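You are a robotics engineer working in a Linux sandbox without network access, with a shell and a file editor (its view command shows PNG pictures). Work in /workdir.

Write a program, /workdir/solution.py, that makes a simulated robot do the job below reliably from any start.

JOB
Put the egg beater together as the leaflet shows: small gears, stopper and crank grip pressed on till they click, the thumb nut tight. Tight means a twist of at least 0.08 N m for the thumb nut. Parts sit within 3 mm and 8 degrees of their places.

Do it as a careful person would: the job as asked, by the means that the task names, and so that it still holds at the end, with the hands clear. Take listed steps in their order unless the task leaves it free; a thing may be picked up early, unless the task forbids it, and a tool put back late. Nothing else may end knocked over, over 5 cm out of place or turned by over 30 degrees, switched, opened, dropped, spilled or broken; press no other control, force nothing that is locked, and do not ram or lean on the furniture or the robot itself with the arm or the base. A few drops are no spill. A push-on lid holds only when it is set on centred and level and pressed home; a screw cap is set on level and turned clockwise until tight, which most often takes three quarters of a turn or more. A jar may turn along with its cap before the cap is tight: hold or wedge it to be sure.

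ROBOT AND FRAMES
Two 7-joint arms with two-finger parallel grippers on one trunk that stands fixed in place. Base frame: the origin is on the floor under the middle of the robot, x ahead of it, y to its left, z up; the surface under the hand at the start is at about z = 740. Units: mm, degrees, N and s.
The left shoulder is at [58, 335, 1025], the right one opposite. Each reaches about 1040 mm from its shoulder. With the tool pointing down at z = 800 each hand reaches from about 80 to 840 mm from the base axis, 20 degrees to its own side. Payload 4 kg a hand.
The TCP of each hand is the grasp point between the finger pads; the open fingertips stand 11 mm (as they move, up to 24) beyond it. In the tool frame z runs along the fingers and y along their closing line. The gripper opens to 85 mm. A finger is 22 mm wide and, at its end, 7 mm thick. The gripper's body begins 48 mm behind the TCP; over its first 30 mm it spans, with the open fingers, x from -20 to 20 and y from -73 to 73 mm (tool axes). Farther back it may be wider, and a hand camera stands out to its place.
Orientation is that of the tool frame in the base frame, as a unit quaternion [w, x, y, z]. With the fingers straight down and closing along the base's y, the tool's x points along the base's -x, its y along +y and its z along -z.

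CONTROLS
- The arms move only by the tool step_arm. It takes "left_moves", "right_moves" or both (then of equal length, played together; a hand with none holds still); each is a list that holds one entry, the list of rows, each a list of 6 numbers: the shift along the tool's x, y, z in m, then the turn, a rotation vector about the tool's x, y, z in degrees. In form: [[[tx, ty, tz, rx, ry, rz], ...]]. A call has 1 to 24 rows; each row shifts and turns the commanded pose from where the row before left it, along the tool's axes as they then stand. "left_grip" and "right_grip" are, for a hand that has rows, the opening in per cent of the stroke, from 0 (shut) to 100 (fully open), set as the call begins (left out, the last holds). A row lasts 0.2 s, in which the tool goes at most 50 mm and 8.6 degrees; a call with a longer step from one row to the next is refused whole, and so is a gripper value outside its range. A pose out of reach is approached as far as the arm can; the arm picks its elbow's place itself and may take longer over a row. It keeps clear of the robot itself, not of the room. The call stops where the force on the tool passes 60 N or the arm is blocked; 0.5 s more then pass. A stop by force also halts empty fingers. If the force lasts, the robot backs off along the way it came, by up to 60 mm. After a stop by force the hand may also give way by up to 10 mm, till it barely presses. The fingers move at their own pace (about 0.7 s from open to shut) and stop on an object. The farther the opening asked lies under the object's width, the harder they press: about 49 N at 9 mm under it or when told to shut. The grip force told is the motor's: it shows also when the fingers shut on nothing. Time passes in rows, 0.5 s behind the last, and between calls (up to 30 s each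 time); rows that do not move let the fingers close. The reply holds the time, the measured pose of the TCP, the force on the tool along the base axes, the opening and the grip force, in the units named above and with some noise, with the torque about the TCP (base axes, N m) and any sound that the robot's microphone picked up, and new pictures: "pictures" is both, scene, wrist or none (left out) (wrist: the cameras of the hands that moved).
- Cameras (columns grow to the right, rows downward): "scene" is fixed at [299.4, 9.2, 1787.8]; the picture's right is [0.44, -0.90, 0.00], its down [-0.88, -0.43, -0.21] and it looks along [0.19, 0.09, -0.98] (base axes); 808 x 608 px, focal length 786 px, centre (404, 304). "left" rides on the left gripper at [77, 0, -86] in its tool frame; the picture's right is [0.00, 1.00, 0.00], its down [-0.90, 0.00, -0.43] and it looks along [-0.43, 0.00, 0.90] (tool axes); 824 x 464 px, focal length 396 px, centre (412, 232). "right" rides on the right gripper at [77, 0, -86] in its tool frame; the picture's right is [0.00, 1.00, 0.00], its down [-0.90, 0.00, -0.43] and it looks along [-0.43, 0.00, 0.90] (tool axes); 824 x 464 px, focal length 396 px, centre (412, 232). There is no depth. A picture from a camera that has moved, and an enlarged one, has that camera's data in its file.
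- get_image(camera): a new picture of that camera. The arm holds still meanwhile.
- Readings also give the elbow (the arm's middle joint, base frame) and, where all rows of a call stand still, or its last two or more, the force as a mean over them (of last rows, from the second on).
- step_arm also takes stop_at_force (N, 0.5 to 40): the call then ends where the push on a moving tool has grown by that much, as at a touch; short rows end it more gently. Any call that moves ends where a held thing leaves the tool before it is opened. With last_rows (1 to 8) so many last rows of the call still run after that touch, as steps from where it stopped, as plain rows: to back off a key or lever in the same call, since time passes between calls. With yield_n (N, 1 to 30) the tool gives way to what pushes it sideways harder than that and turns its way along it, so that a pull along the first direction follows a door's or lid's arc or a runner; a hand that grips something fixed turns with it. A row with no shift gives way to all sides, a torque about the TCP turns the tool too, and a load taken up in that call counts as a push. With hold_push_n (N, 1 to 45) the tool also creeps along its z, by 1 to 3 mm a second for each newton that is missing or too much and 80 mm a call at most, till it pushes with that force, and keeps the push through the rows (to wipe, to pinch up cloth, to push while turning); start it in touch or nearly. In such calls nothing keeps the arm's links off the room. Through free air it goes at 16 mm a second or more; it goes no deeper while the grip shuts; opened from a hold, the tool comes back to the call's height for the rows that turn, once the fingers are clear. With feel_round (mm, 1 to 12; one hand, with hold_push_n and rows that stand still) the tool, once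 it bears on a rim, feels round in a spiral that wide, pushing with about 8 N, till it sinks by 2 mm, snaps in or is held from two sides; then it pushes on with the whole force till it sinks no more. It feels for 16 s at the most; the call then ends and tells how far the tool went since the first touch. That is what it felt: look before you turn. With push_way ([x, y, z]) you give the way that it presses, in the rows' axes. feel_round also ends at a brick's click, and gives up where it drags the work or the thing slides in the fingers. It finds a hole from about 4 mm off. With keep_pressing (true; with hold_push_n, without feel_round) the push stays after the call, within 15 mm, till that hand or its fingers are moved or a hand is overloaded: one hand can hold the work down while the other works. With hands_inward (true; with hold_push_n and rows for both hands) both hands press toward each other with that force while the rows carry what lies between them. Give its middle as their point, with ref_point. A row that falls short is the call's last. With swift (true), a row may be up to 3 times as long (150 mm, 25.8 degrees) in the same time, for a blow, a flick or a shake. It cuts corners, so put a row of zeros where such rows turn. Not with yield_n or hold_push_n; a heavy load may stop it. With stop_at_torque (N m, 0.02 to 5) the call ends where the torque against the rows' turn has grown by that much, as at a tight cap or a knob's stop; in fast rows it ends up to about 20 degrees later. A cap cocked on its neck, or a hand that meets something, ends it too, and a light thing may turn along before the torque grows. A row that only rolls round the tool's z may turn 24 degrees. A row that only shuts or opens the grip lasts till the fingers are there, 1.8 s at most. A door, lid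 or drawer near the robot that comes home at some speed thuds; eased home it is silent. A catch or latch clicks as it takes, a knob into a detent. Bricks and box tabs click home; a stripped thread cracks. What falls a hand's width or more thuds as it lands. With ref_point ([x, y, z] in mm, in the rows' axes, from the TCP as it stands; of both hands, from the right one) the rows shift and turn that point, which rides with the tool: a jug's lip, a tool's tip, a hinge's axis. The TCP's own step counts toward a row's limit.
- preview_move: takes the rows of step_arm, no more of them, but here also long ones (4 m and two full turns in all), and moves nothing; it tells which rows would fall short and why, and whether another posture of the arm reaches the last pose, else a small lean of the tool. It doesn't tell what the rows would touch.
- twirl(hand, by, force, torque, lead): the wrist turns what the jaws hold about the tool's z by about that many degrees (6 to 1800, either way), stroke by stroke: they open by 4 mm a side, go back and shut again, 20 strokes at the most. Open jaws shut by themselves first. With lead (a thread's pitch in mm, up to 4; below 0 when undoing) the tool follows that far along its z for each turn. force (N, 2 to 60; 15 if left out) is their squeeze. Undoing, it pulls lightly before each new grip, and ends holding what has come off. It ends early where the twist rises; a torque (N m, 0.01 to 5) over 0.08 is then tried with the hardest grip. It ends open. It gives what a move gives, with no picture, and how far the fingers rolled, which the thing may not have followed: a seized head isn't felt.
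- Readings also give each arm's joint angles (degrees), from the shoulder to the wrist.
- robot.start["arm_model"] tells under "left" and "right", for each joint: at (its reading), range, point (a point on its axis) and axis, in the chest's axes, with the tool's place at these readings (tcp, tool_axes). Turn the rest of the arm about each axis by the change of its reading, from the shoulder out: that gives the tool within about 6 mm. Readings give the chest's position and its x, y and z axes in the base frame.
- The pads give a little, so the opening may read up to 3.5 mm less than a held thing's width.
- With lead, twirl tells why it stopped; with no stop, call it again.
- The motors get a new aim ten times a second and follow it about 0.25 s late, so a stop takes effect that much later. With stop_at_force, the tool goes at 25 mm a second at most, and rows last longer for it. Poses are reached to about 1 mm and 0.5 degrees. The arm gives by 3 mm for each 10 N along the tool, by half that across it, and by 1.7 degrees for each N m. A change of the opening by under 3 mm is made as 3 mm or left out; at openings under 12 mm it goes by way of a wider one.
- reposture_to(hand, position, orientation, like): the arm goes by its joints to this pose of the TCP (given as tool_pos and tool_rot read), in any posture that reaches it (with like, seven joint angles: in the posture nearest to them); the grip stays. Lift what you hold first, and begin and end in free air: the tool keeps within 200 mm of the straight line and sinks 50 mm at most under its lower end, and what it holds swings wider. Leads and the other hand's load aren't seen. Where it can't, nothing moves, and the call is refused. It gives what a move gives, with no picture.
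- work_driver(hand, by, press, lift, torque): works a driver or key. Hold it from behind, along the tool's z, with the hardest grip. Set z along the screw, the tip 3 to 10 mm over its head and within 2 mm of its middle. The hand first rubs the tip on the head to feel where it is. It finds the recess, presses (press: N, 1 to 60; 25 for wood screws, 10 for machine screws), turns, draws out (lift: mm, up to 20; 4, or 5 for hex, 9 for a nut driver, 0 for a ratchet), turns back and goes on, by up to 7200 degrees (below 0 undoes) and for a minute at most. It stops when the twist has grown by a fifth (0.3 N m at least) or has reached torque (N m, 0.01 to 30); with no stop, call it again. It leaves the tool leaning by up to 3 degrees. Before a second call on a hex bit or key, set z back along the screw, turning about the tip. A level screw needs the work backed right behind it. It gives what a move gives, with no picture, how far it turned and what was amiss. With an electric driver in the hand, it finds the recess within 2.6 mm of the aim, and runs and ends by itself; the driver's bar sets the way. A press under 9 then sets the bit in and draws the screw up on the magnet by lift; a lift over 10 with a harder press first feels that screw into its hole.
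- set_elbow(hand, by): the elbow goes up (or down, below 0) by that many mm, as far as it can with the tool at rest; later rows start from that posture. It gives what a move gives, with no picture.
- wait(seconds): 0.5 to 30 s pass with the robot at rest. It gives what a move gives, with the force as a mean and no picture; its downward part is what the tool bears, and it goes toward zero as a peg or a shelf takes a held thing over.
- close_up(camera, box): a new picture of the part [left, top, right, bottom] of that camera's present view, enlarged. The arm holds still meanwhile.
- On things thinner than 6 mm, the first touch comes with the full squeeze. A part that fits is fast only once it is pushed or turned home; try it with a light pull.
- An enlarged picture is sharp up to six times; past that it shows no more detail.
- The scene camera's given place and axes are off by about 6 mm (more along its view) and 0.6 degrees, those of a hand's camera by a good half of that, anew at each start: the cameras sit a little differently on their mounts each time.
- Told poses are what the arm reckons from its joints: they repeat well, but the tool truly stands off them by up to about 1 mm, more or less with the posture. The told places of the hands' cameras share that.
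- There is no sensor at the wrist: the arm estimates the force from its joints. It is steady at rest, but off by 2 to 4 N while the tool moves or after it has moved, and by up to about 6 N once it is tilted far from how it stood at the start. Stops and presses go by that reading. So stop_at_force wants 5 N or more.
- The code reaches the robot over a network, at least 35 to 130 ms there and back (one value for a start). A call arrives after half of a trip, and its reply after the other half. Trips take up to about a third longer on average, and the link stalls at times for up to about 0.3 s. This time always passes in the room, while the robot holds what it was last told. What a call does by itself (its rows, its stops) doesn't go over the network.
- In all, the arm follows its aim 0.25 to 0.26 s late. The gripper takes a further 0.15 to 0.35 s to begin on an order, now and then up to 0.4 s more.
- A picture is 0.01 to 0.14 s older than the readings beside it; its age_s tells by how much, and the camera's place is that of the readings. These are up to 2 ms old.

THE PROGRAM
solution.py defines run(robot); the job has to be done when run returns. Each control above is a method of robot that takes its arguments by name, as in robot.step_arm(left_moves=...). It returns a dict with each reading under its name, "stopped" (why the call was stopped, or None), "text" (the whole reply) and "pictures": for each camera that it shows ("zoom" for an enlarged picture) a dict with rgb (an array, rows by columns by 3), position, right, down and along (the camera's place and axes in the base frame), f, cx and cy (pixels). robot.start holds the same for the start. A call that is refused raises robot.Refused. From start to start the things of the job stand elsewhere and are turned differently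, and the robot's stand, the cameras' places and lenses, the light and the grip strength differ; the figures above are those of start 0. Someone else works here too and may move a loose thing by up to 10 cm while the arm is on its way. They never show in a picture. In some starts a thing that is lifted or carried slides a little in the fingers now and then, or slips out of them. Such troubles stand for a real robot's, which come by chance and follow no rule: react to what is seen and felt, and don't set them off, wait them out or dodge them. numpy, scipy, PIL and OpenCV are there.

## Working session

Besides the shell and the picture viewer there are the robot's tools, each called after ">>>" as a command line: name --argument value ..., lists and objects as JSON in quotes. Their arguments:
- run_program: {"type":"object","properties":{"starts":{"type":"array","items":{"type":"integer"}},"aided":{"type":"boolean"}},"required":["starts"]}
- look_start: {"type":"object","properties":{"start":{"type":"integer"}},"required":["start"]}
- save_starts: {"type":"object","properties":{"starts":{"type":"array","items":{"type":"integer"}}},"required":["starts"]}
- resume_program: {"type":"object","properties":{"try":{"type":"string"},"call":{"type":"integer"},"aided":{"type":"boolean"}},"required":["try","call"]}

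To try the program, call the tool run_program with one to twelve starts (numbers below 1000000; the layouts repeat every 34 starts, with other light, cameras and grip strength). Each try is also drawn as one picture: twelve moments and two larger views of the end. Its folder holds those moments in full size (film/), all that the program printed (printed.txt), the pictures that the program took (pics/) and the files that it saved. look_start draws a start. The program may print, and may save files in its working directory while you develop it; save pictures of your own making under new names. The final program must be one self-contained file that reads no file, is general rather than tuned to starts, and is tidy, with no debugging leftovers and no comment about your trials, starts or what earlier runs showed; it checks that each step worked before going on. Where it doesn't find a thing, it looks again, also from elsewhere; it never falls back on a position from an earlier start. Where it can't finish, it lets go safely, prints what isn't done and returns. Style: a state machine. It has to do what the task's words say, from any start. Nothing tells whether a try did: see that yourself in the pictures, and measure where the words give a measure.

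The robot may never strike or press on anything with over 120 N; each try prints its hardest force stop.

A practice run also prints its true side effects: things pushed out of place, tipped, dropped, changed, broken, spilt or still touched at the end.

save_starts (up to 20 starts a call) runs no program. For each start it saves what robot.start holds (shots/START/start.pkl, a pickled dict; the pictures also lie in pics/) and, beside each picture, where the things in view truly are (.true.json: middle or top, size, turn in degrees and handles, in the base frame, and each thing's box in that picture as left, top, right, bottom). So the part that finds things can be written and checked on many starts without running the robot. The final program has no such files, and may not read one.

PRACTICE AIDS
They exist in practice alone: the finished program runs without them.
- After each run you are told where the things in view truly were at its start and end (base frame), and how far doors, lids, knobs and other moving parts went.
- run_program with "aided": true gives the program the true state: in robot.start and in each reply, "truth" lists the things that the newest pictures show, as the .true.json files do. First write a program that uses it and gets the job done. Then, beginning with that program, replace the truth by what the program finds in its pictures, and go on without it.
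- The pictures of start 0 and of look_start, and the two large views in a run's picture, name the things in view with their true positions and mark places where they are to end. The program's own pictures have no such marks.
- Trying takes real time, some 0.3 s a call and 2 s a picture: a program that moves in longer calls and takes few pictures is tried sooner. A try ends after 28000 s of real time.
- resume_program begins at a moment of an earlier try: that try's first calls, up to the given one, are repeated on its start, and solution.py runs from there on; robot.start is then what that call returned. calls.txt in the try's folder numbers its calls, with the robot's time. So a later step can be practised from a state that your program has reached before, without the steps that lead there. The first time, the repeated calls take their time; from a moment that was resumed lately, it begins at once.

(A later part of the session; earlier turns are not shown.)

```bash
cd /workdir; tail -12 src/90_assembly.py; cat src/80_steps.py; cat src/70_views.py src/72_lookout.py
```

```text
        if left:
            print(f"Not done: {'; '.join(left)}. The last trouble: {self.trouble}.")
        elif not self.looked_over:
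            print(f"All steps are done, but the work could not be looked over: {self.trouble}.")
        elif not self.doubts:
            print("The egg beater is put together.")
        if self.doubts:
            print(f"Could not make sure of: {'; '.join(dict.fromkeys(self.doubts))}.")


def run(robot):
    Assembly(robot).run()


# ---------------------------------------------------------------------------
# The leaflet's steps
# ---------------------------------------------------------------------------

@dataclass(eq=False)
class Step:
    """A part and its seat, which is a point of the part that an earlier step has put on.

    Heights count from the seat: the part first passes its host at entry, must find its way in at mouth, and comes
    to rest at rest. It is spun against the deck by spin and any multiple of period, and is loose sideways by play.
    """
    name: str
    kind: Kind
    host: "Step" = None
    seat: tuple = (0, 0, 0)
    entry: float = 0.0
    mouth: float = 0.0
    rest: float = 0.0
    play: float = 0.0
    spin: float = 0.0
    period: int = 15
    fastening: str = ""

    part: Thing = None
    done: bool = False
    engaged: bool = False
    tight: bool = False
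    fastenings_tried: int = 0
    setbacks: int = 0
    grasps_tried: list = field(default_factory=list)

    @property
    def catch(self):
        """Below this height the part has found its way in."""
        return max(self.rest + 1.3, self.mouth - 2.5)

    @property
    def clicked(self):
        return self.engaged and self.fastening == "press"


def leaflet_steps():
    tub = Step("tub", TUB, done=True)
    deck = Step("deck on the tub", DECK, tub, (0, 0, DECK_OVER_TUB), 7.0, 6.0, play=2.0, period=360)
    whisks = [Step(f"{which} whisk in its hole", WHISK, deck, (x, 0, 0), 62.0, 5.0)
              for which, x in (("first", WHISK_X), ("second", -WHISK_X))]
    gears = [Step(f"{which} small gear pressed on", GEAR, whisk, (0, 0, 4), 12.0, 12.0,
                  spin=15.0, period=30, fastening="press") for which, whisk in zip(("first", "second"), whisks)]
    stopper = Step("stopper pressed in", STOPPER, deck, (*FILLER, -5), 5.0, 5.0, fastening="press")
    wheel = Step("crank wheel on the post", WHEEL, deck, (0, 0, 4), 37.7, 27.7, period=360)
    collar = Step("collar on the post", COLLAR, deck, (0, 0, 23.4), 18.3, 8.3)
    nut = Step("thumb nut tight", NUT, deck, (0, 0, 32), 9.7, 9.7, rest=7.1, fastening="screw")
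    grip = Step("crank grip pressed on", GRIP, wheel, (CRANK_LENGTH, 0, 20), 12.9, 12.9, fastening="press")
    return [tub, deck, *whisks, *gears, stopper, wheel, collar, nut, grip]


class Work:
    """The steps, and where what they have built stands."""

    def __init__(self, world, lookout):
        self.world, self.lookout = world, lookout
        self.steps = leaflet_steps()
        self.deck_seat = None

    @property
    def base(self):
        """The top of the work: the deck once it is on, and the tub before."""
        tub, deck = self.steps[:2]
        return deck.part if deck.done else tub.part

    def step_for(self, kind):
        return next(step for step in self.steps if step.kind is kind)

    def face_tub(self):
        """The deck fits either way round: choose so that pressing the stopper can't tip the tub off the mat."""
        tub = self.step_for(TUB).part
        tub.pose = max(tub.pose, tub.pose.spun(180),
                       key=lambda pose: np.min(MAT_HALF - np.abs(self.world.on_mat(pose.apply((*FILLER, 0)))[:2])))

    def seat(self, step, like=None):
        """Where a step's part belongs; with like, spun as near to that pose as it may be."""
        seat = Pose(step.host.part.pose.apply(step.seat), self.base.pose.spun(step.spin).R)
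        if like is None:
            return seat
        turned = bearing((seat.R.T @ like.R)[:, 0])
        return seat.spun(turned - wrap(turned, step.period) * bool(step.kind.shape.spin_period))

    def offset(self, step):
        """How far a step's part is beside its seat, and how far above it."""
        x, y, z = step.part.pose.p - self.seat(step).p
        return math.hypot(x, y), z

    def has_caught(self, step):
        """Whether a step's part stands upright on the way down to its seat."""
        aside, height = self.offset(step)
        highest = max(step.catch + 0.7, step.rest + 3.2)
        return aside < 2.4 + 1.5 * step.play and -3.0 < height < highest and step.part.pose.tilt < 7.0

    def is_home(self, step):
        steepest = min(5.0, math.degrees(2.5 / step.kind.shape.radius))
        return self.has_caught(step) and self.offset(step)[1] < 2.2 and step.part.pose.tilt < steepest

    def hangs_in_hole(self, step):
        """Whether a step's part is a whisk that reaches through the deck, however askew."""
        aside, height = self.offset(step)
        return step.kind in WHISKS and aside < 20.0 and height < 20.0 and step.part.pose.tilt < 55.0

    def build_in(self, step):
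        pose = step.part.pose
        step.part.pose = Pose((*pose.p[:2], self.seat(step).p[2]), frame(UP, pose.R[:, 0]))
        step.done = step.part.built_in = step.host.part.built_in = True
        if step.kind is DECK:
            self.deck_seat = step.part.pose
        elif step.kind is GEAR:
            self.join(step.host, step)

    def join(self, whisk, gear):
        """From now on a whisk and the gear that is pressed on it are one part."""
        whisk.kind, whisk.spin, whisk.period = GEARED_WHISK, gear.spin, gear.period
        whisk.part.kind, whisk.part.pose = GEARED_WHISK, gear.part.pose.raised(-gear.seat[2])
        self.world.things.remove(gear.part)
        self.steps.remove(gear)

    def free_whisks(self):
        """The steps of the whisks that only lie in their holes, as the crank wheel is not yet over them."""
        covered = self.step_for(WHEEL).done
        return [step for step in self.steps if step.done and step.kind in WHISKS and not covered]

    def screens(self, but, also=None):
        things = [step.part for step in self.steps[1:] if step.done] + [also]
        return [(thing.shape, thing.pose) for thing in things if thing not in (but, None)]

    def move(self, pose, rider=None):
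        """Take it that the base is at a pose, with all that is built and a part that sits on it."""
        spin = turn(UP, pose.yaw - self.base.pose.yaw)
        change = Pose(pose.p - spin @ self.base.pose.p, spin)
        for thing in [step.part for step in self.steps if step.done] + [rider] * (rider is not None):
            thing.pose = change @ thing.pose

    def track(self, views, rider=None, held=None):
        """Follow the deck as it is nudged about; tell whether the pictures show it."""
        deck = self.base
        if deck.kind is not DECK:
            return True
        start, screens = deck.pose.raised(MAT + DECK_OVER_TUB - deck.pose.p[2]), self.screens(deck, rider or held)
        pose, _ = fit_closely(deck.shape, start, views, 5.0, LEVEL, screens, 5)
        pose, merit = fit(deck.shape, pose, views, 1.5, UPRIGHT, screens)
        if merit > PLAIN:
            self.move(pose, rider)
        return merit > PLAIN

    def track_host(self, step, views):
        """Follow the part that carries a step's seat, which has some play on the deck."""
        host = step.host.part
        if host is not self.base:
            pose, merit = fit_closely(host.shape, host.pose, views, 2.5, LEVEL, self.screens(host, step.part), 4)
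            if merit > (0.7 if host.kind is WHEEL else LIKELY):
                if np.linalg.norm(pose.apply(step.seat) - host.pose.apply(step.seat)) < 4.0:
                    host.pose = pose

    def track_crank(self, views, rider=None):
        """Follow the crank wheel as it turns on its post; as one tooth looks like the next, try several."""
        step, grip = self.step_for(WHEEL), self.step_for(GRIP)
        if step.done:
            wheel, screens = step.part, self.screens(step.part, rider)
            found = [fit(wheel.shape, wheel.pose.spun(a), views, 1.5, LEVEL, screens) for a in range(-45, 46, 3)]
            pose, merit = max(found, key=lambda result: result[1] - 0.001 * result[0].angle(wheel.pose))
            if merit > PLAIN:
                wheel.pose = pose
            if grip.done:
                grip.part.pose = self.seat(grip)

    def crank_turn(self):
        """How far the crank points away from where the leaflet shows it."""
        return wrap(self.step_for(WHEEL).part.pose.yaw - self.base.pose.yaw, 360)

    def has_risen(self, view, held):
        """Whether a picture shows the deck lifted along with a held part."""
        deck = self.base
        pose, merit = fit_closely(deck.shape, deck.pose, [view], 7.0, FREE, self.screens(deck, held))
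        return merit > PLAIN and pose.apply(deck.pose.local(held.pose.p))[2] - held.pose.p[2] > 1.8

    def rides_on_rim(self, views, rider=None):
        """Whether pictures from two sides show the deck up on the tub's rim; if it is down, note where it sits."""
        deck = self.base
        if deck.kind is not DECK:
            return False
        pose, merit = fit_closely(deck.shape, deck.pose, views, 7.0, FREE, self.screens(deck, rider), 4)
        if merit > 0.6 and pose.p[2] > MAT + DECK_OVER_TUB + 2.3:
            self.move(pose, rider)
            return True
        if merit > 0.6:
            self.deck_seat = deck.pose
        return False

    def find(self, rider=None):
        """Look for the deck from farther off, as it has been moved."""
        deck = self.base
        if deck.kind is DECK:
            views = self.lookout.views_round(deck, distance=230.0)
            poses = [deck.pose.spun(a) for a in range(-60, 61, 3)]
            plate, merit = find_large(PLATE, poses, level_shifts(130, 130, 6), views)
            if merit > PLAIN:
                self.move(plate.pose, rider)
            if not (self.track(views, rider) or self.rides_on_rim(views, rider)):
                raise Trouble("the deck is not to be seen on the tub")


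# ---------------------------------------------------------------------------
# Choosing where to look from
# ---------------------------------------------------------------------------

def slanted(slant, azimuth):
    """The unit vector that leans so many degrees from the vertical towards an azimuth."""
    return math.cos(math.radians(slant)) * UP + math.sin(math.radians(slant)) * heading(azimuth)


SIGHT_LINES = [UP] + [slanted(slant, azimuth) for slant in (15, 30, 45) for azimuth in range(0, 360, 30)]


def move_to_view(arm, point, distance, cost, thing=None):
    """Put the camera where it faces a point from that distance, or farther if it must; cost rates a camera's pose."""
    world, choices = arm.world, []
    for back, farther in itertools.product(SIGHT_LINES, (0.0, 50.0, 110.0) if thing else (0.0,)):
        eye = point + (distance + farther) * back
        hidden = 1.0 - (world.shows(thing, eye) if thing else world.in_sight(point[None], eye))
        for roll in range(0, 360, 30):
            camera = Pose(eye, frame(-back, heading(roll)))
            tool = camera @ CAMERA_IN_TOOL.inverse()
            strain = arm.strain(tool)
            if strain < 0.95:
                effort = strain + angle_between(tool.axis, -UP) / 90 + tool.angle(arm.tool) / 200
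                choices.append((cost(camera) + 6.0 * hidden + effort + farther / 35, tool))
    tries = 0
    for _, tool in sorted(choices, key=lambda choice: choice[0]):
        if world.clearance([tool], gripper_skin(round(STROKE)), (), Arm.TRAVEL_MARGIN)[0] >= Arm.TRAVEL_MARGIN:
            try:
                return arm.travel(tool, opening=STROKE if arm.load is None else None)
            except OutOfReach:
                tries += 1
                if tries == 3:
                    break
    raise OutOfReach(f"the {arm.side} camera cannot be brought over that place")


def overhead(camera):
    """Straight down, with the picture's top away from the robot."""
    return angle_between(camera.axis, -UP) / 12 + angle_between(camera.R[:, 0], heading(-90)) / 25


def towards(back, roll):
    """A cost that asks for a view from one direction, with the picture's right along a heading."""
    return lambda camera: angle_between(-camera.axis, back) / 10 + angle_between(camera.R[:, 0], heading(roll)) / 25


def apart_from(views):
    """A cost that asks for a steep view well apart from some others."""
    def cost(camera):
        nearest = min((angle_between(camera.axis, view.camera.axis) for view in views), default=90.0)
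        return max(0.0, 42.0 - nearest) / 6 + abs(angle_between(camera.axis, -UP) - 25.0) / 30
    return cost


# ---------------------------------------------------------------------------
# Keeping the world up to date with the hands' cameras
# ---------------------------------------------------------------------------

class Lookout:
    FIRST_LOOKS = ((570, 150), (570, -120), (420, 0), (680, 0))
    SWEEP = ((-120, 170), (-20, 370), (140, 150))
    SWEEP_OFFSETS = ((0, 0), (90, -90), (-70, 80), (60, 110))
    SWEEP_DISTANCE = 420.0
    CALIBRATION_LOOKS = ((0, 0, -90, 300), (30, 180, -90, 240), (30, 90, -30, 220), (0, 0, 0, 260),
                         (30, 180, 60, 220), (30, 270, -150, 260), (15, 0, -120, 200))

    def __init__(self, world, arms):
        self.world, self.arms = world, arms
        self.views = []
        self.sweeps = 0

    def arms_for(self, point):
        """The arms: an empty one first, else the one on the point's side."""
        return sorted(self.arms, key=lambda arm: (arm.load is not None, np.linalg.norm(arm.shoulder - point)))

    def look_down(self, arm, point):
        move_to_view(arm, point, self.SWEEP_DISTANCE, overhead)
        self.views.append(arm.look())

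    def find_mat(self):
        for x, y in self.FIRST_LOOKS:
            self.look_down(self.arms[0], np.array([x, y, MAT]))
            if len(self.views) > 1:
                poses = [Pose((520, -30, TABLE)).spun(a) for a in range(-10, 11, 2)]
                mat, merit = find_large(MAT_KIND, poses, level_shifts(180, 240, 8), self.views)
                if merit > LIKELY:
                    self.world.things.append(mat)
                    return
        raise Trouble("the mat is not to be seen")

    def sweep(self):
        """Look down on all of the work area, each time from other places."""
        mat = self.world.the(MAT_KIND)
        ahead, aside = self.SWEEP_OFFSETS[self.sweeps % len(self.SWEEP_OFFSETS)]
        self.sweeps += 1
        for arm in self.arms:
            for x, y in self.SWEEP:
                with contextlib.suppress(OutOfReach):
                    self.look_down(arm, mat.pose.apply((x + ahead, (y + aside) * arm.outward, MAT_THICKNESS)))
            own = [view for view in self.views if view.lens is arm.lens]
            if own:
                learn_cast(own, mat)

    def find_anew(self, kind, poses, shifts, least=PLAIN):
        """Search the pictures for a large thing; what was known of it stands if it doesn't show."""
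        known = self.world.the(kind)
        if known is not None and kind is not MAT_KIND:
            pose, merit = fit(kind.shape, known.pose, self.views, 10.0, LEVEL, tolerance=2.5)
            if merit > 0.8:
                known.pose = pose
                return
        found, merit = find_large(kind, poses, shifts, self.views)
        if merit > least and known is not None:
            known.pose = found.pose
        elif merit > least:
            self.world.things.append(found)

    def find_furnishings(self):
        """Find the large things that are not built in, and the mat anew now that its ends have been seen."""
        mat = self.world.the(MAT_KIND)
        self.find_anew(MAT_KIND, [mat.pose], level_shifts(16, 160, 4), LIKELY)
        self.find_anew(LEAFLET, [(mat.pose @ Pose((240, 0, 0))).spun(a) for a in range(-14, 15, 2)],
                       level_shifts(56, 220, 7), LIKELY)
        for kind, height in ((STAND, MAT_THICKNESS), (DECK, MAT_THICKNESS + 11.0), (TUB, MAT_THICKNESS)):
            if not any(thing.built_in for thing in self.world.all(kind)):
                self.find_anew(kind, [mat.pose.raised(height).spun(a) for a in range(0, 180, 6)],
                               level_shifts(240, 400, 8))

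    def survey(self):
        """Take the first look at the table."""
        self.world.things, self.views = [], []
        self.find_mat()
        for _ in self.SWEEP_OFFSETS:
            self.sweep()
            self.find_furnishings()
            if all(self.world.the(kind) for kind in (LEAFLET, STAND, DECK, TUB)):
                return
        if not (self.world.the(TUB) and (self.world.the(DECK) or self.world.the(STAND))):
            raise Trouble("the tub or the deck is not to be seen")

    def look_afresh(self, lost):
        """Sweep the table again; forget a lost part, and the other loose ones that are no longer where they were."""
        self.views = []
        self.sweep()
        self.world.things = [thing for thing in self.world.things if thing.built_in or not thing.kind.holds
                             or (thing is not lost and self.still_shows(thing))]

    def still_shows(self, thing):
        views = best_views(self.views, thing.middle, self.world, (thing,))[:3]
        screens = self.world.screens(thing.middle, (thing,))
        return bool(views) and fit(thing.shape, thing.pose, views, 3.0, LEVEL, screens)[1] > PLAIN

    def calibrate(self, arm):
        """Learn how the arm's camera sits, from the deck or the stand."""
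        targets = self.world.all(DECK) + self.world.all(STAND)
        for target in sorted(targets, key=lambda thing: np.linalg.norm(thing.pose.p - arm.shoulder)):
            views = []
            for slant, azimuth, roll, distance in self.CALIBRATION_LOOKS:
                with contextlib.suppress(OutOfReach):
                    move_to_view(arm, target.middle, distance, towards(slanted(slant, azimuth), roll), target)
                    views.append(arm.look())
            if len(views) > 4:
                pose, merit = calibrate(target.shape, target.pose, views)
                if merit > 0.7:
                    target.pose = pose
                    return
                arm.lens.mount = Pose()
        raise Trouble(f"the {arm.side} camera could not be calibrated")

    def missing(self, wanted):
        """The kinds of wanted part that are not all known, the plainest first, and how many of each."""
        kinds = sorted(dict.fromkeys(wanted), key=lambda kind: (kind.colours == "grey", -kind.shape.radius))
        counts = [(kind, wanted.count(kind) - len(self.world.loose(kind))) for kind in kinds]
        return [(kind, count) for kind, count in counts if count > 0]

    def take_stock(self, wanted):
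        """Find the wanted parts; look closely at doubtful ones, and again from elsewhere for missing ones."""
        phantoms = []
        self.find_furnishings()
        for sweep in range(len(self.SWEEP_OFFSETS) - 1):
            if sweep:
                self.sweep()
            doubtful = []
            for kind, count in self.missing(wanted):
                found = find_parts(kind, count, self.views, self.world, [p for p in phantoms if p.kind is kind])
                self.world.things += [thing for thing, _ in found]
                doubtful += [thing for thing, merit in found if merit < 0.8]
            for thing in doubtful:
                if not self.inspect(thing, 15.0):
                    self.world.things.remove(thing)
                    phantoms.append(thing)
            if not self.missing(wanted):
                return

    def views_round(self, thing, spread=None, distance=175.0):
        """Pictures of a thing from two sides; with a spread, enlarged to that much round it."""
        views, point, size = [], thing.middle, thing.shape.radius
        for arm in self.arms_for(point):
            with contextlib.suppress(OutOfReach):
                while len(views) < 2:
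                    move_to_view(arm, point, distance + size, apart_from(views), thing)
                    views.append(arm.look() if spread is None else arm.look(point, size + spread))
        if not views:
            raise OutOfReach(f"no camera can be brought to the {thing.kind.name}")
        return views

    def inspect(self, thing, spread):
        """Find out just how a loose part lies; tell whether it is there."""
        views = self.views_round(thing, spread)
        if thing.kind is DECK:
            pose, merit = fit_closely(thing.shape, thing.pose, views, 6.0, UPRIGHT, tries=3)
            if merit > 0.75:
                thing.pose = pose
                return True
        found, merit = recognise(thing.kind, thing.middle, spread, views, self.world, (thing,))
        if merit > PLAIN:
            thing.pose = found.pose
        return merit > PLAIN
```

```bash
cd /workdir; cat src/30_vision.py; cat src/50_world.py
```

```text
# ---------------------------------------------------------------------------
# Pictures, and fitting shapes to the edges in them
# ---------------------------------------------------------------------------

DIRECTIONS = 8
EDGE_UNIT, UNSEEN = 120.0, -128
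GREY_AND_TINTS = np.vstack([np.full(3, 1 / 3), 1.4 * (np.eye(3) - 1 / 3)])


def disc(radius):
    return cv2.getStructuringElement(cv2.MORPH_ELLIPSE, (2 * radius + 1, 2 * radius + 1))


class Lens:
    """What has been learnt about one camera: how it really sits, and the tint that it gives to grey."""

    def __init__(self):
        self.mount = Pose()
        self.cast = np.zeros(2)


class View:
    """A picture from a hand's camera."""

    def __init__(self, picture, lens, tool, gap):
        self.rgb = np.ascontiguousarray(picture["rgb"])
        axes = np.column_stack([picture["right"], picture["down"], picture["along"]])
        self.told = Pose(picture["position"], Rotation.from_matrix(axes).as_matrix())
        self.f = float(picture["f"])
        self.centre = np.array([picture["cx"], picture["cy"]], float) - 0.5
        self.size = np.array(self.rgb.shape[1::-1])
        self.lens, self.tool, self.gap = lens, tool, gap
        self.levels = []

    @property
    def camera(self):
        return self.told @ self.lens.mount

    def project(self, points):
        q = self.camera.local(points)
        return self.centre + self.f * q[..., :2] / np.maximum(q[..., 2:], 1.0)

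    def rays(self, pixels):
        flat = (np.asarray(pixels, float) - self.centre) / self.f
        return unit(np.concatenate([flat, np.ones_like(flat[..., :1])], axis=-1) @ self.camera.R.T)

    def on_level(self, pixels, z):
        """Where the pixels' rays meet the level plane at height z."""
        rays, eye = self.rays(pixels), self.camera.p
        return eye + rays * (z - eye[2]) / np.minimum(rays[..., 2:], -1e-3)

    def scale(self, point):
        """Pixels per mm at a point."""
        return self.f / np.maximum(self.camera.local(point)[..., 2], 1.0)

    def frames(self, points, border=3.0):
        pixels = self.project(points)
        return np.all((pixels > border) & (pixels < self.size - 1 - border), axis=-1)

    def fingers_hide(self, points):
        """Whether the camera's own fingers are in the way of each point."""
        column, row = np.clip(np.rint(self.project(points)), 0, self.size - 1).astype(int).T
        hidden = self.fingers[row, column]
        if hidden.any():
            hidden[hidden] = behind_fingers(self.tool.local(self.camera.p), self.tool.local(points[hidden]), self.gap)
        return hidden

    def cover(self, point_sets, grow=0):
        """A mask of the picture's pixels that the convex hulls of some sets of points take up."""
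        mask = np.zeros(self.rgb.shape[:2], np.uint8)
        for points in point_sets:
            points = points[self.camera.local(points)[:, 2] > 5.0]
            if len(points) > 2:
                cv2.fillConvexPoly(mask, cv2.convexHull(np.rint(self.project(points)).astype(np.int32)), 1)
        return cv2.dilate(mask, disc(grow)) > 0

    def fingers(self):
        return self.cover([self.tool.apply(box_skin(low, high, 15.0)) for low, high in finger_blocks(self.gap)], 3)

    def raw_tints(self):
        """Per pixel, how much redder and how much yellower it is than it is green and blue."""
        red, green, blue = cv2.split(cv2.GaussianBlur(np.log(self.rgb.astype(np.float32) + 8.0), (0, 0), 1.0))
        return np.dstack([red - green, green - blue]).astype(np.float16)

    @property
    def tints(self):
        return self.raw_tints - self.lens.cast.astype(np.float32)

    def sample(self, picture, points):
        """A picture's values at those points that are in the frame and not behind the fingers."""
        points = points[self.frames(points)]
        column, row = np.rint(self.project(points[~self.fingers_hide(points)])).astype(int).T
        return picture[row, column].astype(float)

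    def level(self, n):
        """The picture at 1 / 2**n of its size, on a scale that evens out light and shade."""
        if not self.levels:
            self.levels.append(cv2.GaussianBlur(np.log(self.rgb.astype(np.float32) + 30.0), (0, 0), 0.8))
        while len(self.levels) <= n:
            self.levels.append(cv2.pyrDown(self.levels[-1]))
        return self.levels[n]

    @functools.lru_cache(maxsize=6)
    def edge_map(self, n, spread):
        """For each direction, how clearly an edge runs that way within spread of a pixel of level n."""
        slopes = [cv2.Sobel(self.level(n), cv2.CV_32F, *way, scale=0.25) for way in ((1, 0), (0, 1))]
        dx, dy = (cv2.transform(slope, GREY_AND_TINTS) for slope in slopes)
        xx, yy, xy = (cv2.transform(a * b, np.ones((1, 4))) for a, b in ((dx, dx), (dy, dy), (dx, dy)))
        strength = np.hypot(xx - yy, 2 * xy)
        strength /= strength + 0.06 ** 2
        normal = 0.5 * np.arctan2(2 * xy, xx - yy)
        layers = np.stack([cv2.GaussianBlur(
            cv2.dilate(strength * cv2.pow(np.sin(normal - k * math.pi / DIRECTIONS), 12), disc(spread - 1)),
            (0, 0), 0.8) for k in range(DIRECTIONS)])
        layers -= 0.6 * layers.mean(axis=0)
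        layers = np.rint(EDGE_UNIT * layers).astype(np.int8)
        layers[:, self.fingers[::2 ** n, ::2 ** n]] = UNSEEN
        return np.pad(layers, ((0, 0), (1, 1), (1, 1)), constant_values=UNSEEN)

    def edge_support(self, points, tangents, shifts, slack):
        """For each shift of some edge points, how much edge lies within slack (px), and how many of them show."""
        n = int(np.clip(math.floor(math.log2(max(slack, 1.0) / 1.5)), 0, 3))
        layers = self.edge_map(n, int(np.clip(round(slack / 2 ** n), 1, 6)))
        run = self.project(points + tangents) - self.project(points)
        layer = np.rint(np.arctan2(run[:, 1], run[:, 0]) * DIRECTIONS / np.pi).astype(np.int32) % DIRECTIONS
        _, height, width = layers.shape
        left, top = (float(centre) / 2 ** n + 1.5 for centre in self.centre)
        points = self.camera.local(points).T.astype(np.float32)
        support, shown = [], []
        for some in np.array_split((shifts @ self.camera.R).astype(np.float32), 1 + len(shifts) // 1500):
            x, y, z = points[:, None] + some.T[..., None]
            zoom = self.f / 2 ** n / np.maximum(z, 1.0)
            column = np.clip(x * zoom + left, 0, width - 1).astype(np.int32)
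            row = np.clip(y * zoom + top, 0, height - 1).astype(np.int32)
            answers = layers.take((layer * height + row) * width + column)
            seen = answers != UNSEEN
            support.append((answers * seen).sum(axis=1) / EDGE_UNIT)
            shown.append(seen.sum(axis=1))
        return np.concatenate(support), np.concatenate(shown)

    def search(self, pixels, normals, reach):
        """Offset (px) and strength of the most fitting edge along each normal, within reach (px)."""
        n = int(np.clip(math.ceil(math.log2(max(reach, 1.0) / 9.0)), 0, 4))
        span = int(max(3, math.ceil(reach / 2 ** n)))
        steps = np.arange(-span - 2, span + 3, dtype=np.float32)
        across = np.array([-2.0, -1.0, 0.0, 1.0, 2.0])
        tangents = normals[:, ::-1] * [1, -1]
        grid = (pixels[:, None, None] / 2 ** n + steps[:, None, None] * normals[:, None, None]
                + across[:, None] * tangents[:, None, None]).astype(np.float32)
        strips = cv2.remap(self.level(n), grid.reshape(len(pixels), -1, 2), None, cv2.INTER_LINEAR,
                           borderMode=cv2.BORDER_REPLICATE)
        profile = strips.reshape(len(pixels), len(steps), len(across), 3).mean(axis=2)
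        change = profile[:, 2:] - profile[:, :-2]
        grey = change.mean(axis=2, keepdims=True)
        slope = np.sqrt(grey[..., 0] ** 2 + 2.0 * ((change - grey) ** 2).sum(axis=2))
        before, here, after = slope[:, :-2], slope[:, 1:-1], slope[:, 2:]
        merit = np.where((here >= before) & (here > after), here / (here + 0.15), 0.0)
        merit *= np.exp(-0.5 * (steps[2:-2] / (0.7 * span)) ** 2)
        rows, best = np.arange(len(pixels)), merit.argmax(axis=1)
        a, b, c = before[rows, best], here[rows, best], after[rows, best]
        fine = np.clip(0.5 * (a - c) / np.minimum(a - 2 * b + c, -1e-6), -0.5, 0.5)
        return (steps[2:-2][best] + fine) * 2 ** n, np.where(merit[rows, best] > 0, b, 0.0)


class Matches:
    """A shape's visible edge points in one view, with how far off (mm) the picture's edges lie."""

    FAINT = 0.03

    def __init__(self, view, shape, pose, reach, screens=()):
        camera = view.camera
        points, tangents = shape.contour(pose.local(camera.p))
        points, tangents = pose.apply(points), tangents @ pose.R.T
        planes = np.cross(unit(points - camera.p), tangents)
        keep = view.frames(points) & ~view.fingers_hide(points) & (np.linalg.norm(planes, axis=1) > 0.2)
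        for other, place in screens:
            keep &= ~other.hides(place.local(points), place.local(camera.p))
        self.points, self.normals = points[keep], unit(planes[keep])
        self.offsets = self.strengths = np.zeros(0)
        self.pixel = 1.0
        if keep.any():
            flat = (self.normals @ camera.R)[:, :2]
            stretch = view.scale(self.points) / np.linalg.norm(flat, axis=1)
            self.pixel = 1.0 / float(np.median(stretch))
            found, self.strengths = view.search(view.project(self.points), unit(flat), reach / self.pixel)
            self.offsets = found / stretch
        self.reach = max(reach, 3.0 * self.pixel)

    def weights(self, left=None):
        left = self.offsets if left is None else left
        return (self.strengths / (self.strengths + 3 * self.FAINT) * (self.strengths > self.FAINT / 2)
                / (1.0 + (left / (0.3 * self.reach)) ** 2) ** 2)

    def hits(self, tolerance):
        return (np.abs(self.offsets) < max(tolerance, 1.2 * self.pixel)) & (self.strengths > self.FAINT)


def motion_rows(points, normals, origin):
    """How the edge offsets answer a shift, and a turn about origin."""
    return np.hstack([normals, np.cross(points - origin, normals)])


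def solve_edges(found, rows, stiffness, pull=0.0):
    """The step that best takes out the edge offsets, heeding stray ones less and less."""
    stacked, offsets = np.vstack(rows), np.concatenate([m.offsets for m in found])
    step = np.zeros(len(stiffness))
    for _ in range(3):
        w = np.concatenate([m.weights(m.offsets - r @ step) for m, r in zip(found, rows)])
        step = np.linalg.solve((stacked.T * w) @ stacked + stiffness, (stacked.T * w) @ offsets - pull)
    return step


FREE = np.eye(6)
UPRIGHT = FREE[:, [0, 1, 2, 5]]
LEVEL = FREE[:, [0, 1, 5]]


def across(view, pose):
    """The motions that one picture tells well: shifts across the line of sight, level ones by choice, and spin."""
    shifts = unit(frame(pose.p - view.camera.p)[:, :2].T * (1.0, 1.0, 0.1))
    return np.column_stack([(*shifts[0], 0, 0, 0), (*shifts[1], 0, 0, 0), (0, 0, 0, *pose.axis)])


def fit(shape, pose, views, reach, freedom=FREE, screens=(), tolerance=0.25):
    """Move a shape onto the edges within reach of it; its pose, and the share of its edges that are borne out.

    Each view may sway a little from the others, as the arm stands off its told pose.
    """
    tolerance = max([tolerance] + [0.8 / float(view.scale(pose.p)) for view in views[:1]])
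    count, own = len(views), freedom.shape[1]
    sway = np.zeros((count, 3))
    for reach in np.geomspace(max(reach, 1.5 * tolerance), 1.5 * tolerance, 7):
        found = [Matches(view, shape, pose.shifted(off), reach, screens) for view, off in zip(views, sway)]
        if sum(len(m.points) for m in found) < 12:
            return pose, 0.0
        rows = [np.hstack([motion_rows(m.points, m.normals, pose.p) @ freedom, np.kron(pick, m.normals)])
                for m, pick in zip(found, np.eye(count))]
        spring = 25.0 * reach ** 2 if count > 1 else 1e6
        stiffness = np.diag(np.concatenate([(0.02, 0.02, 0.02, 5, 5, 5) @ freedom ** 2, np.full(3 * count, spring)]))
        step = solve_edges(found, rows, stiffness, np.concatenate([np.zeros(own), spring * sway.ravel()]))
        pose, sway = pose.nudged(freedom @ step[:own]), sway + step[own:].reshape(count, 3)
    hits = np.concatenate([Matches(view, shape, pose.shifted(off), 3 * tolerance, screens).hits(tolerance)
                           for view, off in zip(views, sway)])
    return pose, float(hits.sum()) / max(len(hits), 30)


def fit_closely(shape, pose, views, reach, freedom=FREE, screens=(), tries=10):
    """Fit again from poses round the first and round the best so far, as a fit may settle on a neighbouring edge."""
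    chance = np.random.default_rng(0)
    spread = 0.45 * reach * np.repeat([1.0, 1.3 / shape.radius], 3)
    best, vain = fit(shape, pose, views, 0.4 * reach, freedom, screens), 0
    if best[1] < 0.9:
        best = max(best, fit(shape, pose, views, reach, freedom, screens), key=lambda result: result[1])
    while vain < tries and best[1] < 0.9:
        start = (best[0], pose)[vain % 2].nudged(spread * (freedom @ chance.normal(size=freedom.shape[1])))
        found = fit(shape, start, views, 0.7 * reach, freedom, screens)
        vain = 0 if found[1] > best[1] + 0.02 else vain + 1
        best = max(best, found, key=lambda result: result[1])
    return best


def scan(shape, poses, shifts, views, slack, keep=4, screens=()):
    """Try each pose at each shift against the pictures' edges; the best few that differ, best first."""
    support, shown = np.zeros((2, len(poses), len(shifts)), np.float32)
    most = np.zeros((len(poses), 1))
    for view, (k, pose) in itertools.product(views, enumerate(poses)):
        eye = view.camera.p
        points, tangents = shape.contour(pose.local(eye), 150)
        points, tangents = pose.apply(points), tangents @ pose.R.T
        for other, place in screens:
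            free = ~other.hides(place.local(points), place.local(eye))
            points, tangents = points[free], tangents[free]
        if len(points):
            answer = view.edge_support(points, tangents, shifts, slack * float(view.scale(poses[0].p)))
            support[k], shown[k], most[k] = support[k] + answer[0], shown[k] + answer[1], max(most[k, 0], len(points))
    ranked = []
    for pose, scores in zip(poses, support / (shown + 0.4 * most + 10)):
        for _ in range(max(2, keep // len(poses))):
            best = int(scores.argmax())
            ranked.append((scores[best], pose.shifted(shifts[best])))
            scores[np.linalg.norm(shifts - shifts[best], axis=1) < 4 * slack] = -np.inf
    found = []
    for _, pose in sorted(ranked, key=lambda item: -item[0]):
        if len(found) < keep and not any(shape.alike(pose, other, 4 * slack) for other in found):
            found.append(pose)
    return found


def level_shifts(reach_x, reach_y, step):
    x, y = (step * np.arange(-round(reach / step), round(reach / step) + 1) for reach in (reach_x, reach_y))
    return np.stack(np.meshgrid(x, y, [0.0]), axis=-1).reshape(-1, 3)


def evenness(shape, pose, views, screens):
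    """1 if the edges that bear a shape out run in all its directions, down to 0 if they run in only one."""
    found = [Matches(view, shape, pose, 1.5, screens) for view in views]
    normals, hits = np.vstack([m.normals for m in found]), np.concatenate([m.hits(0.5) for m in found])
    if not hits.any():
        return 0.0
    borne, whole = (n.T @ n / len(n) + 0.01 * np.eye(3) for n in (normals[hits], normals))
    return float(eigh(borne, whole, eigvals_only=True)[0])


def fit_held(shape, pose, view):
    """Fit a part in the fingers, in which it may slide and swivel; of like fits, the one that has moved least."""
    swivel = np.concatenate([np.zeros(3), view.tool.R[:, 1]])
    freedom = np.column_stack([FREE[:, :3], swivel, (0, 0, 0, *pose.axis)])
    shifts = level_shifts(5, 5, 0.5) @ frame(pose.p - view.camera.p).T
    starts = scan(shape, [pose.nudged(swivel * angle) for angle in (0.0, -0.1, 0.1, -0.2, 0.2)], shifts, [view], 0.35)
    found = [fit_closely(shape, pose, [view], reach, freedom, tries=24) for reach in (2.0, 4.0, 8.0)]
    found += [fit_closely(shape, start, [view], 2.0, freedom) for start in starts]
    return max(found, key=lambda result: result[1] - 0.01 * result[0].distance(pose)
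               - 0.004 * angle_between(result[0].axis, pose.axis))


def calibrate(shape, pose, views):
    """Correct the mount of the camera that took these views of one thing, which stands level at a known height.

    The camera's roll can hardly be told from the thing's spin, so a spring holds the mount's turn near to none.
    """
    lens, spring = views[0].lens, 1.2e5
    stiffness = np.diag([0.01, 0.01, 1.0, 0.05, 0.05, 0.05, spring, spring, spring])
    for reach in np.geomspace(16.0, 0.7, 16):
        found = [Matches(view, shape, pose, reach) for view in views]
        rows = [np.hstack([motion_rows(m.points, m.normals, pose.p) @ LEVEL,
                           -motion_rows(view.told.local(m.points), m.normals @ view.told.R, lens.mount.p)])
                for view, m in zip(views, found)]
        pull = np.concatenate([np.zeros(6), spring * Rotation.from_matrix(lens.mount.R).as_rotvec()])
        step = solve_edges(found, rows, stiffness, pull)
        pose, lens.mount = pose.nudged(LEVEL @ step[:3]), lens.mount.nudged(step[3:])
    return fit(shape, pose, views, 2.0, LEVEL)


# ---------------------------------------------------------------------------
# What is known to be on the table, and how near the gripper comes to it
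# ---------------------------------------------------------------------------

WORK_AREA = np.array([330.0, 490.0])


class World:
    def __init__(self):
        self.things = []

    def all(self, kind):
        return [thing for thing in self.things if thing.kind is kind]

    def loose(self, kind):
        return [thing for thing in self.all(kind) if not thing.built_in]

    def the(self, kind):
        return next(iter(self.all(kind)), None)

    @staticmethod
    @contextlib.contextmanager
    def supposing(thing, pose):
        real, thing.pose = thing.pose, pose
        try:
            yield
        finally:
            thing.pose = real

    def on_mat(self, points):
        return self.the(MAT_KIND).pose.local(points)

    def in_work_area(self, point):
        return bool(np.all(np.abs(self.on_mat(point)[:2]) < WORK_AREA))

    def floor(self, points):
        """The height of the mat or the table under each point."""
        return np.where(np.all(np.abs(self.on_mat(points)[..., :2]) < MAT_HALF, axis=-1), MAT, TABLE)

    def shelf(self, point):
        """The height of the work's top if a point is over it, else None."""
        tub = self.the(TUB)
        if tub is not None and np.all(np.abs(tub.pose.local(point)[:2]) < (90, 63)):
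            return MAT + DECK_OVER_TUB
        return None

    def floors_near(self, point):
        """The heights at which a part may rest near a point."""
        return sorted({*self.floor(point + ring(35.0, 0.0, 12)), self.shelf(point)} - {None})

    def trespass(self, points, near):
        """How deep points dip into the room beyond the mat's ends, where cloths and dishes lie, save near a place."""
        beyond = np.abs(self.on_mat(points)[:, 1]) - MAT_HALF[1] - 12.0
        depth = np.minimum(beyond, TABLE + 55.0 - points[:, 2])
        return float(np.max(depth[np.linalg.norm(points - near, axis=1) > 45.0], initial=0.0))

    def hovering(self, thing, skip=()):
        """How far a thing is from resting on anything, or how deep it is sunk in."""
        return abs(float(self.distances(thing.hull, (thing, *skip)).min()))

    @staticmethod
    def overlap(a, b):
        return b.shape.distance(b.pose.local(a.pose.apply(a.shape.core))).min() < 0.0

    def distances(self, points, skip=(), ground=True, reach=30.0):
        """Distance (up to reach) from each point to the nearest thing."""
        nearest, (x, y, z) = np.full(len(points), reach), points.T.copy()
        if ground:
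            nearest = np.minimum(nearest, z - TABLE)
        for thing in self.things:
            if thing in skip or (thing.kind is MAT_KIND and not ground):
                continue
            hull = thing.hull.T.copy()
            low, high = hull.min(axis=1) - reach, hull.max(axis=1) + reach
            near = np.flatnonzero((z < high[2]) & (x > low[0]) & (x < high[0]) & (y > low[1]) & (y < high[1]))
            if len(near):
                nearest[near] = np.minimum(nearest[near], thing.shape.distance(thing.pose.local(points[near])))
        return nearest

    def clearance(self, poses, skin, skip=(), reach=8.0):
        """For each pose, how near (up to reach) a skin of points that is put there comes to anything."""
        result = []
        for first in range(0, len(poses), 100):
            points = np.concatenate([pose.apply(skin) for pose in poses[first:first + 100]])
            result.append(self.distances(points, skip, reach=reach).reshape(-1, len(skin)).min(axis=1))
        return np.concatenate(result) if result else np.zeros(0)

    def in_sight(self, points, eye, skip=()):
        """The share of the points that nothing hides from an eye there."""
        steps = np.arange(6.0, 170.0, 3.0)[:, None]
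        trails = points[:, None] + steps * unit(eye - points)[:, None]
        free = self.distances(trails.reshape(-1, 3), skip, False, 1.0).reshape(len(points), -1) > 0.5
        return float(free.all(axis=1).mean())

    def shows(self, thing, eye):
        """The share of a thing that other things do not hide from an eye there."""
        hull = thing.hull
        return self.in_sight((hull[::max(1, len(hull) // 12)] + thing.middle) / 2, eye, (thing,))

    def screens(self, point, skip=()):
        """The things that may hide something at a point."""
        return [(thing.shape, thing.pose) for thing in self.things
                if thing not in skip and thing.kind not in (MAT_KIND, LEAFLET, TUB)
                and thing.shape.distance(thing.pose.local(point)) < 70]
```

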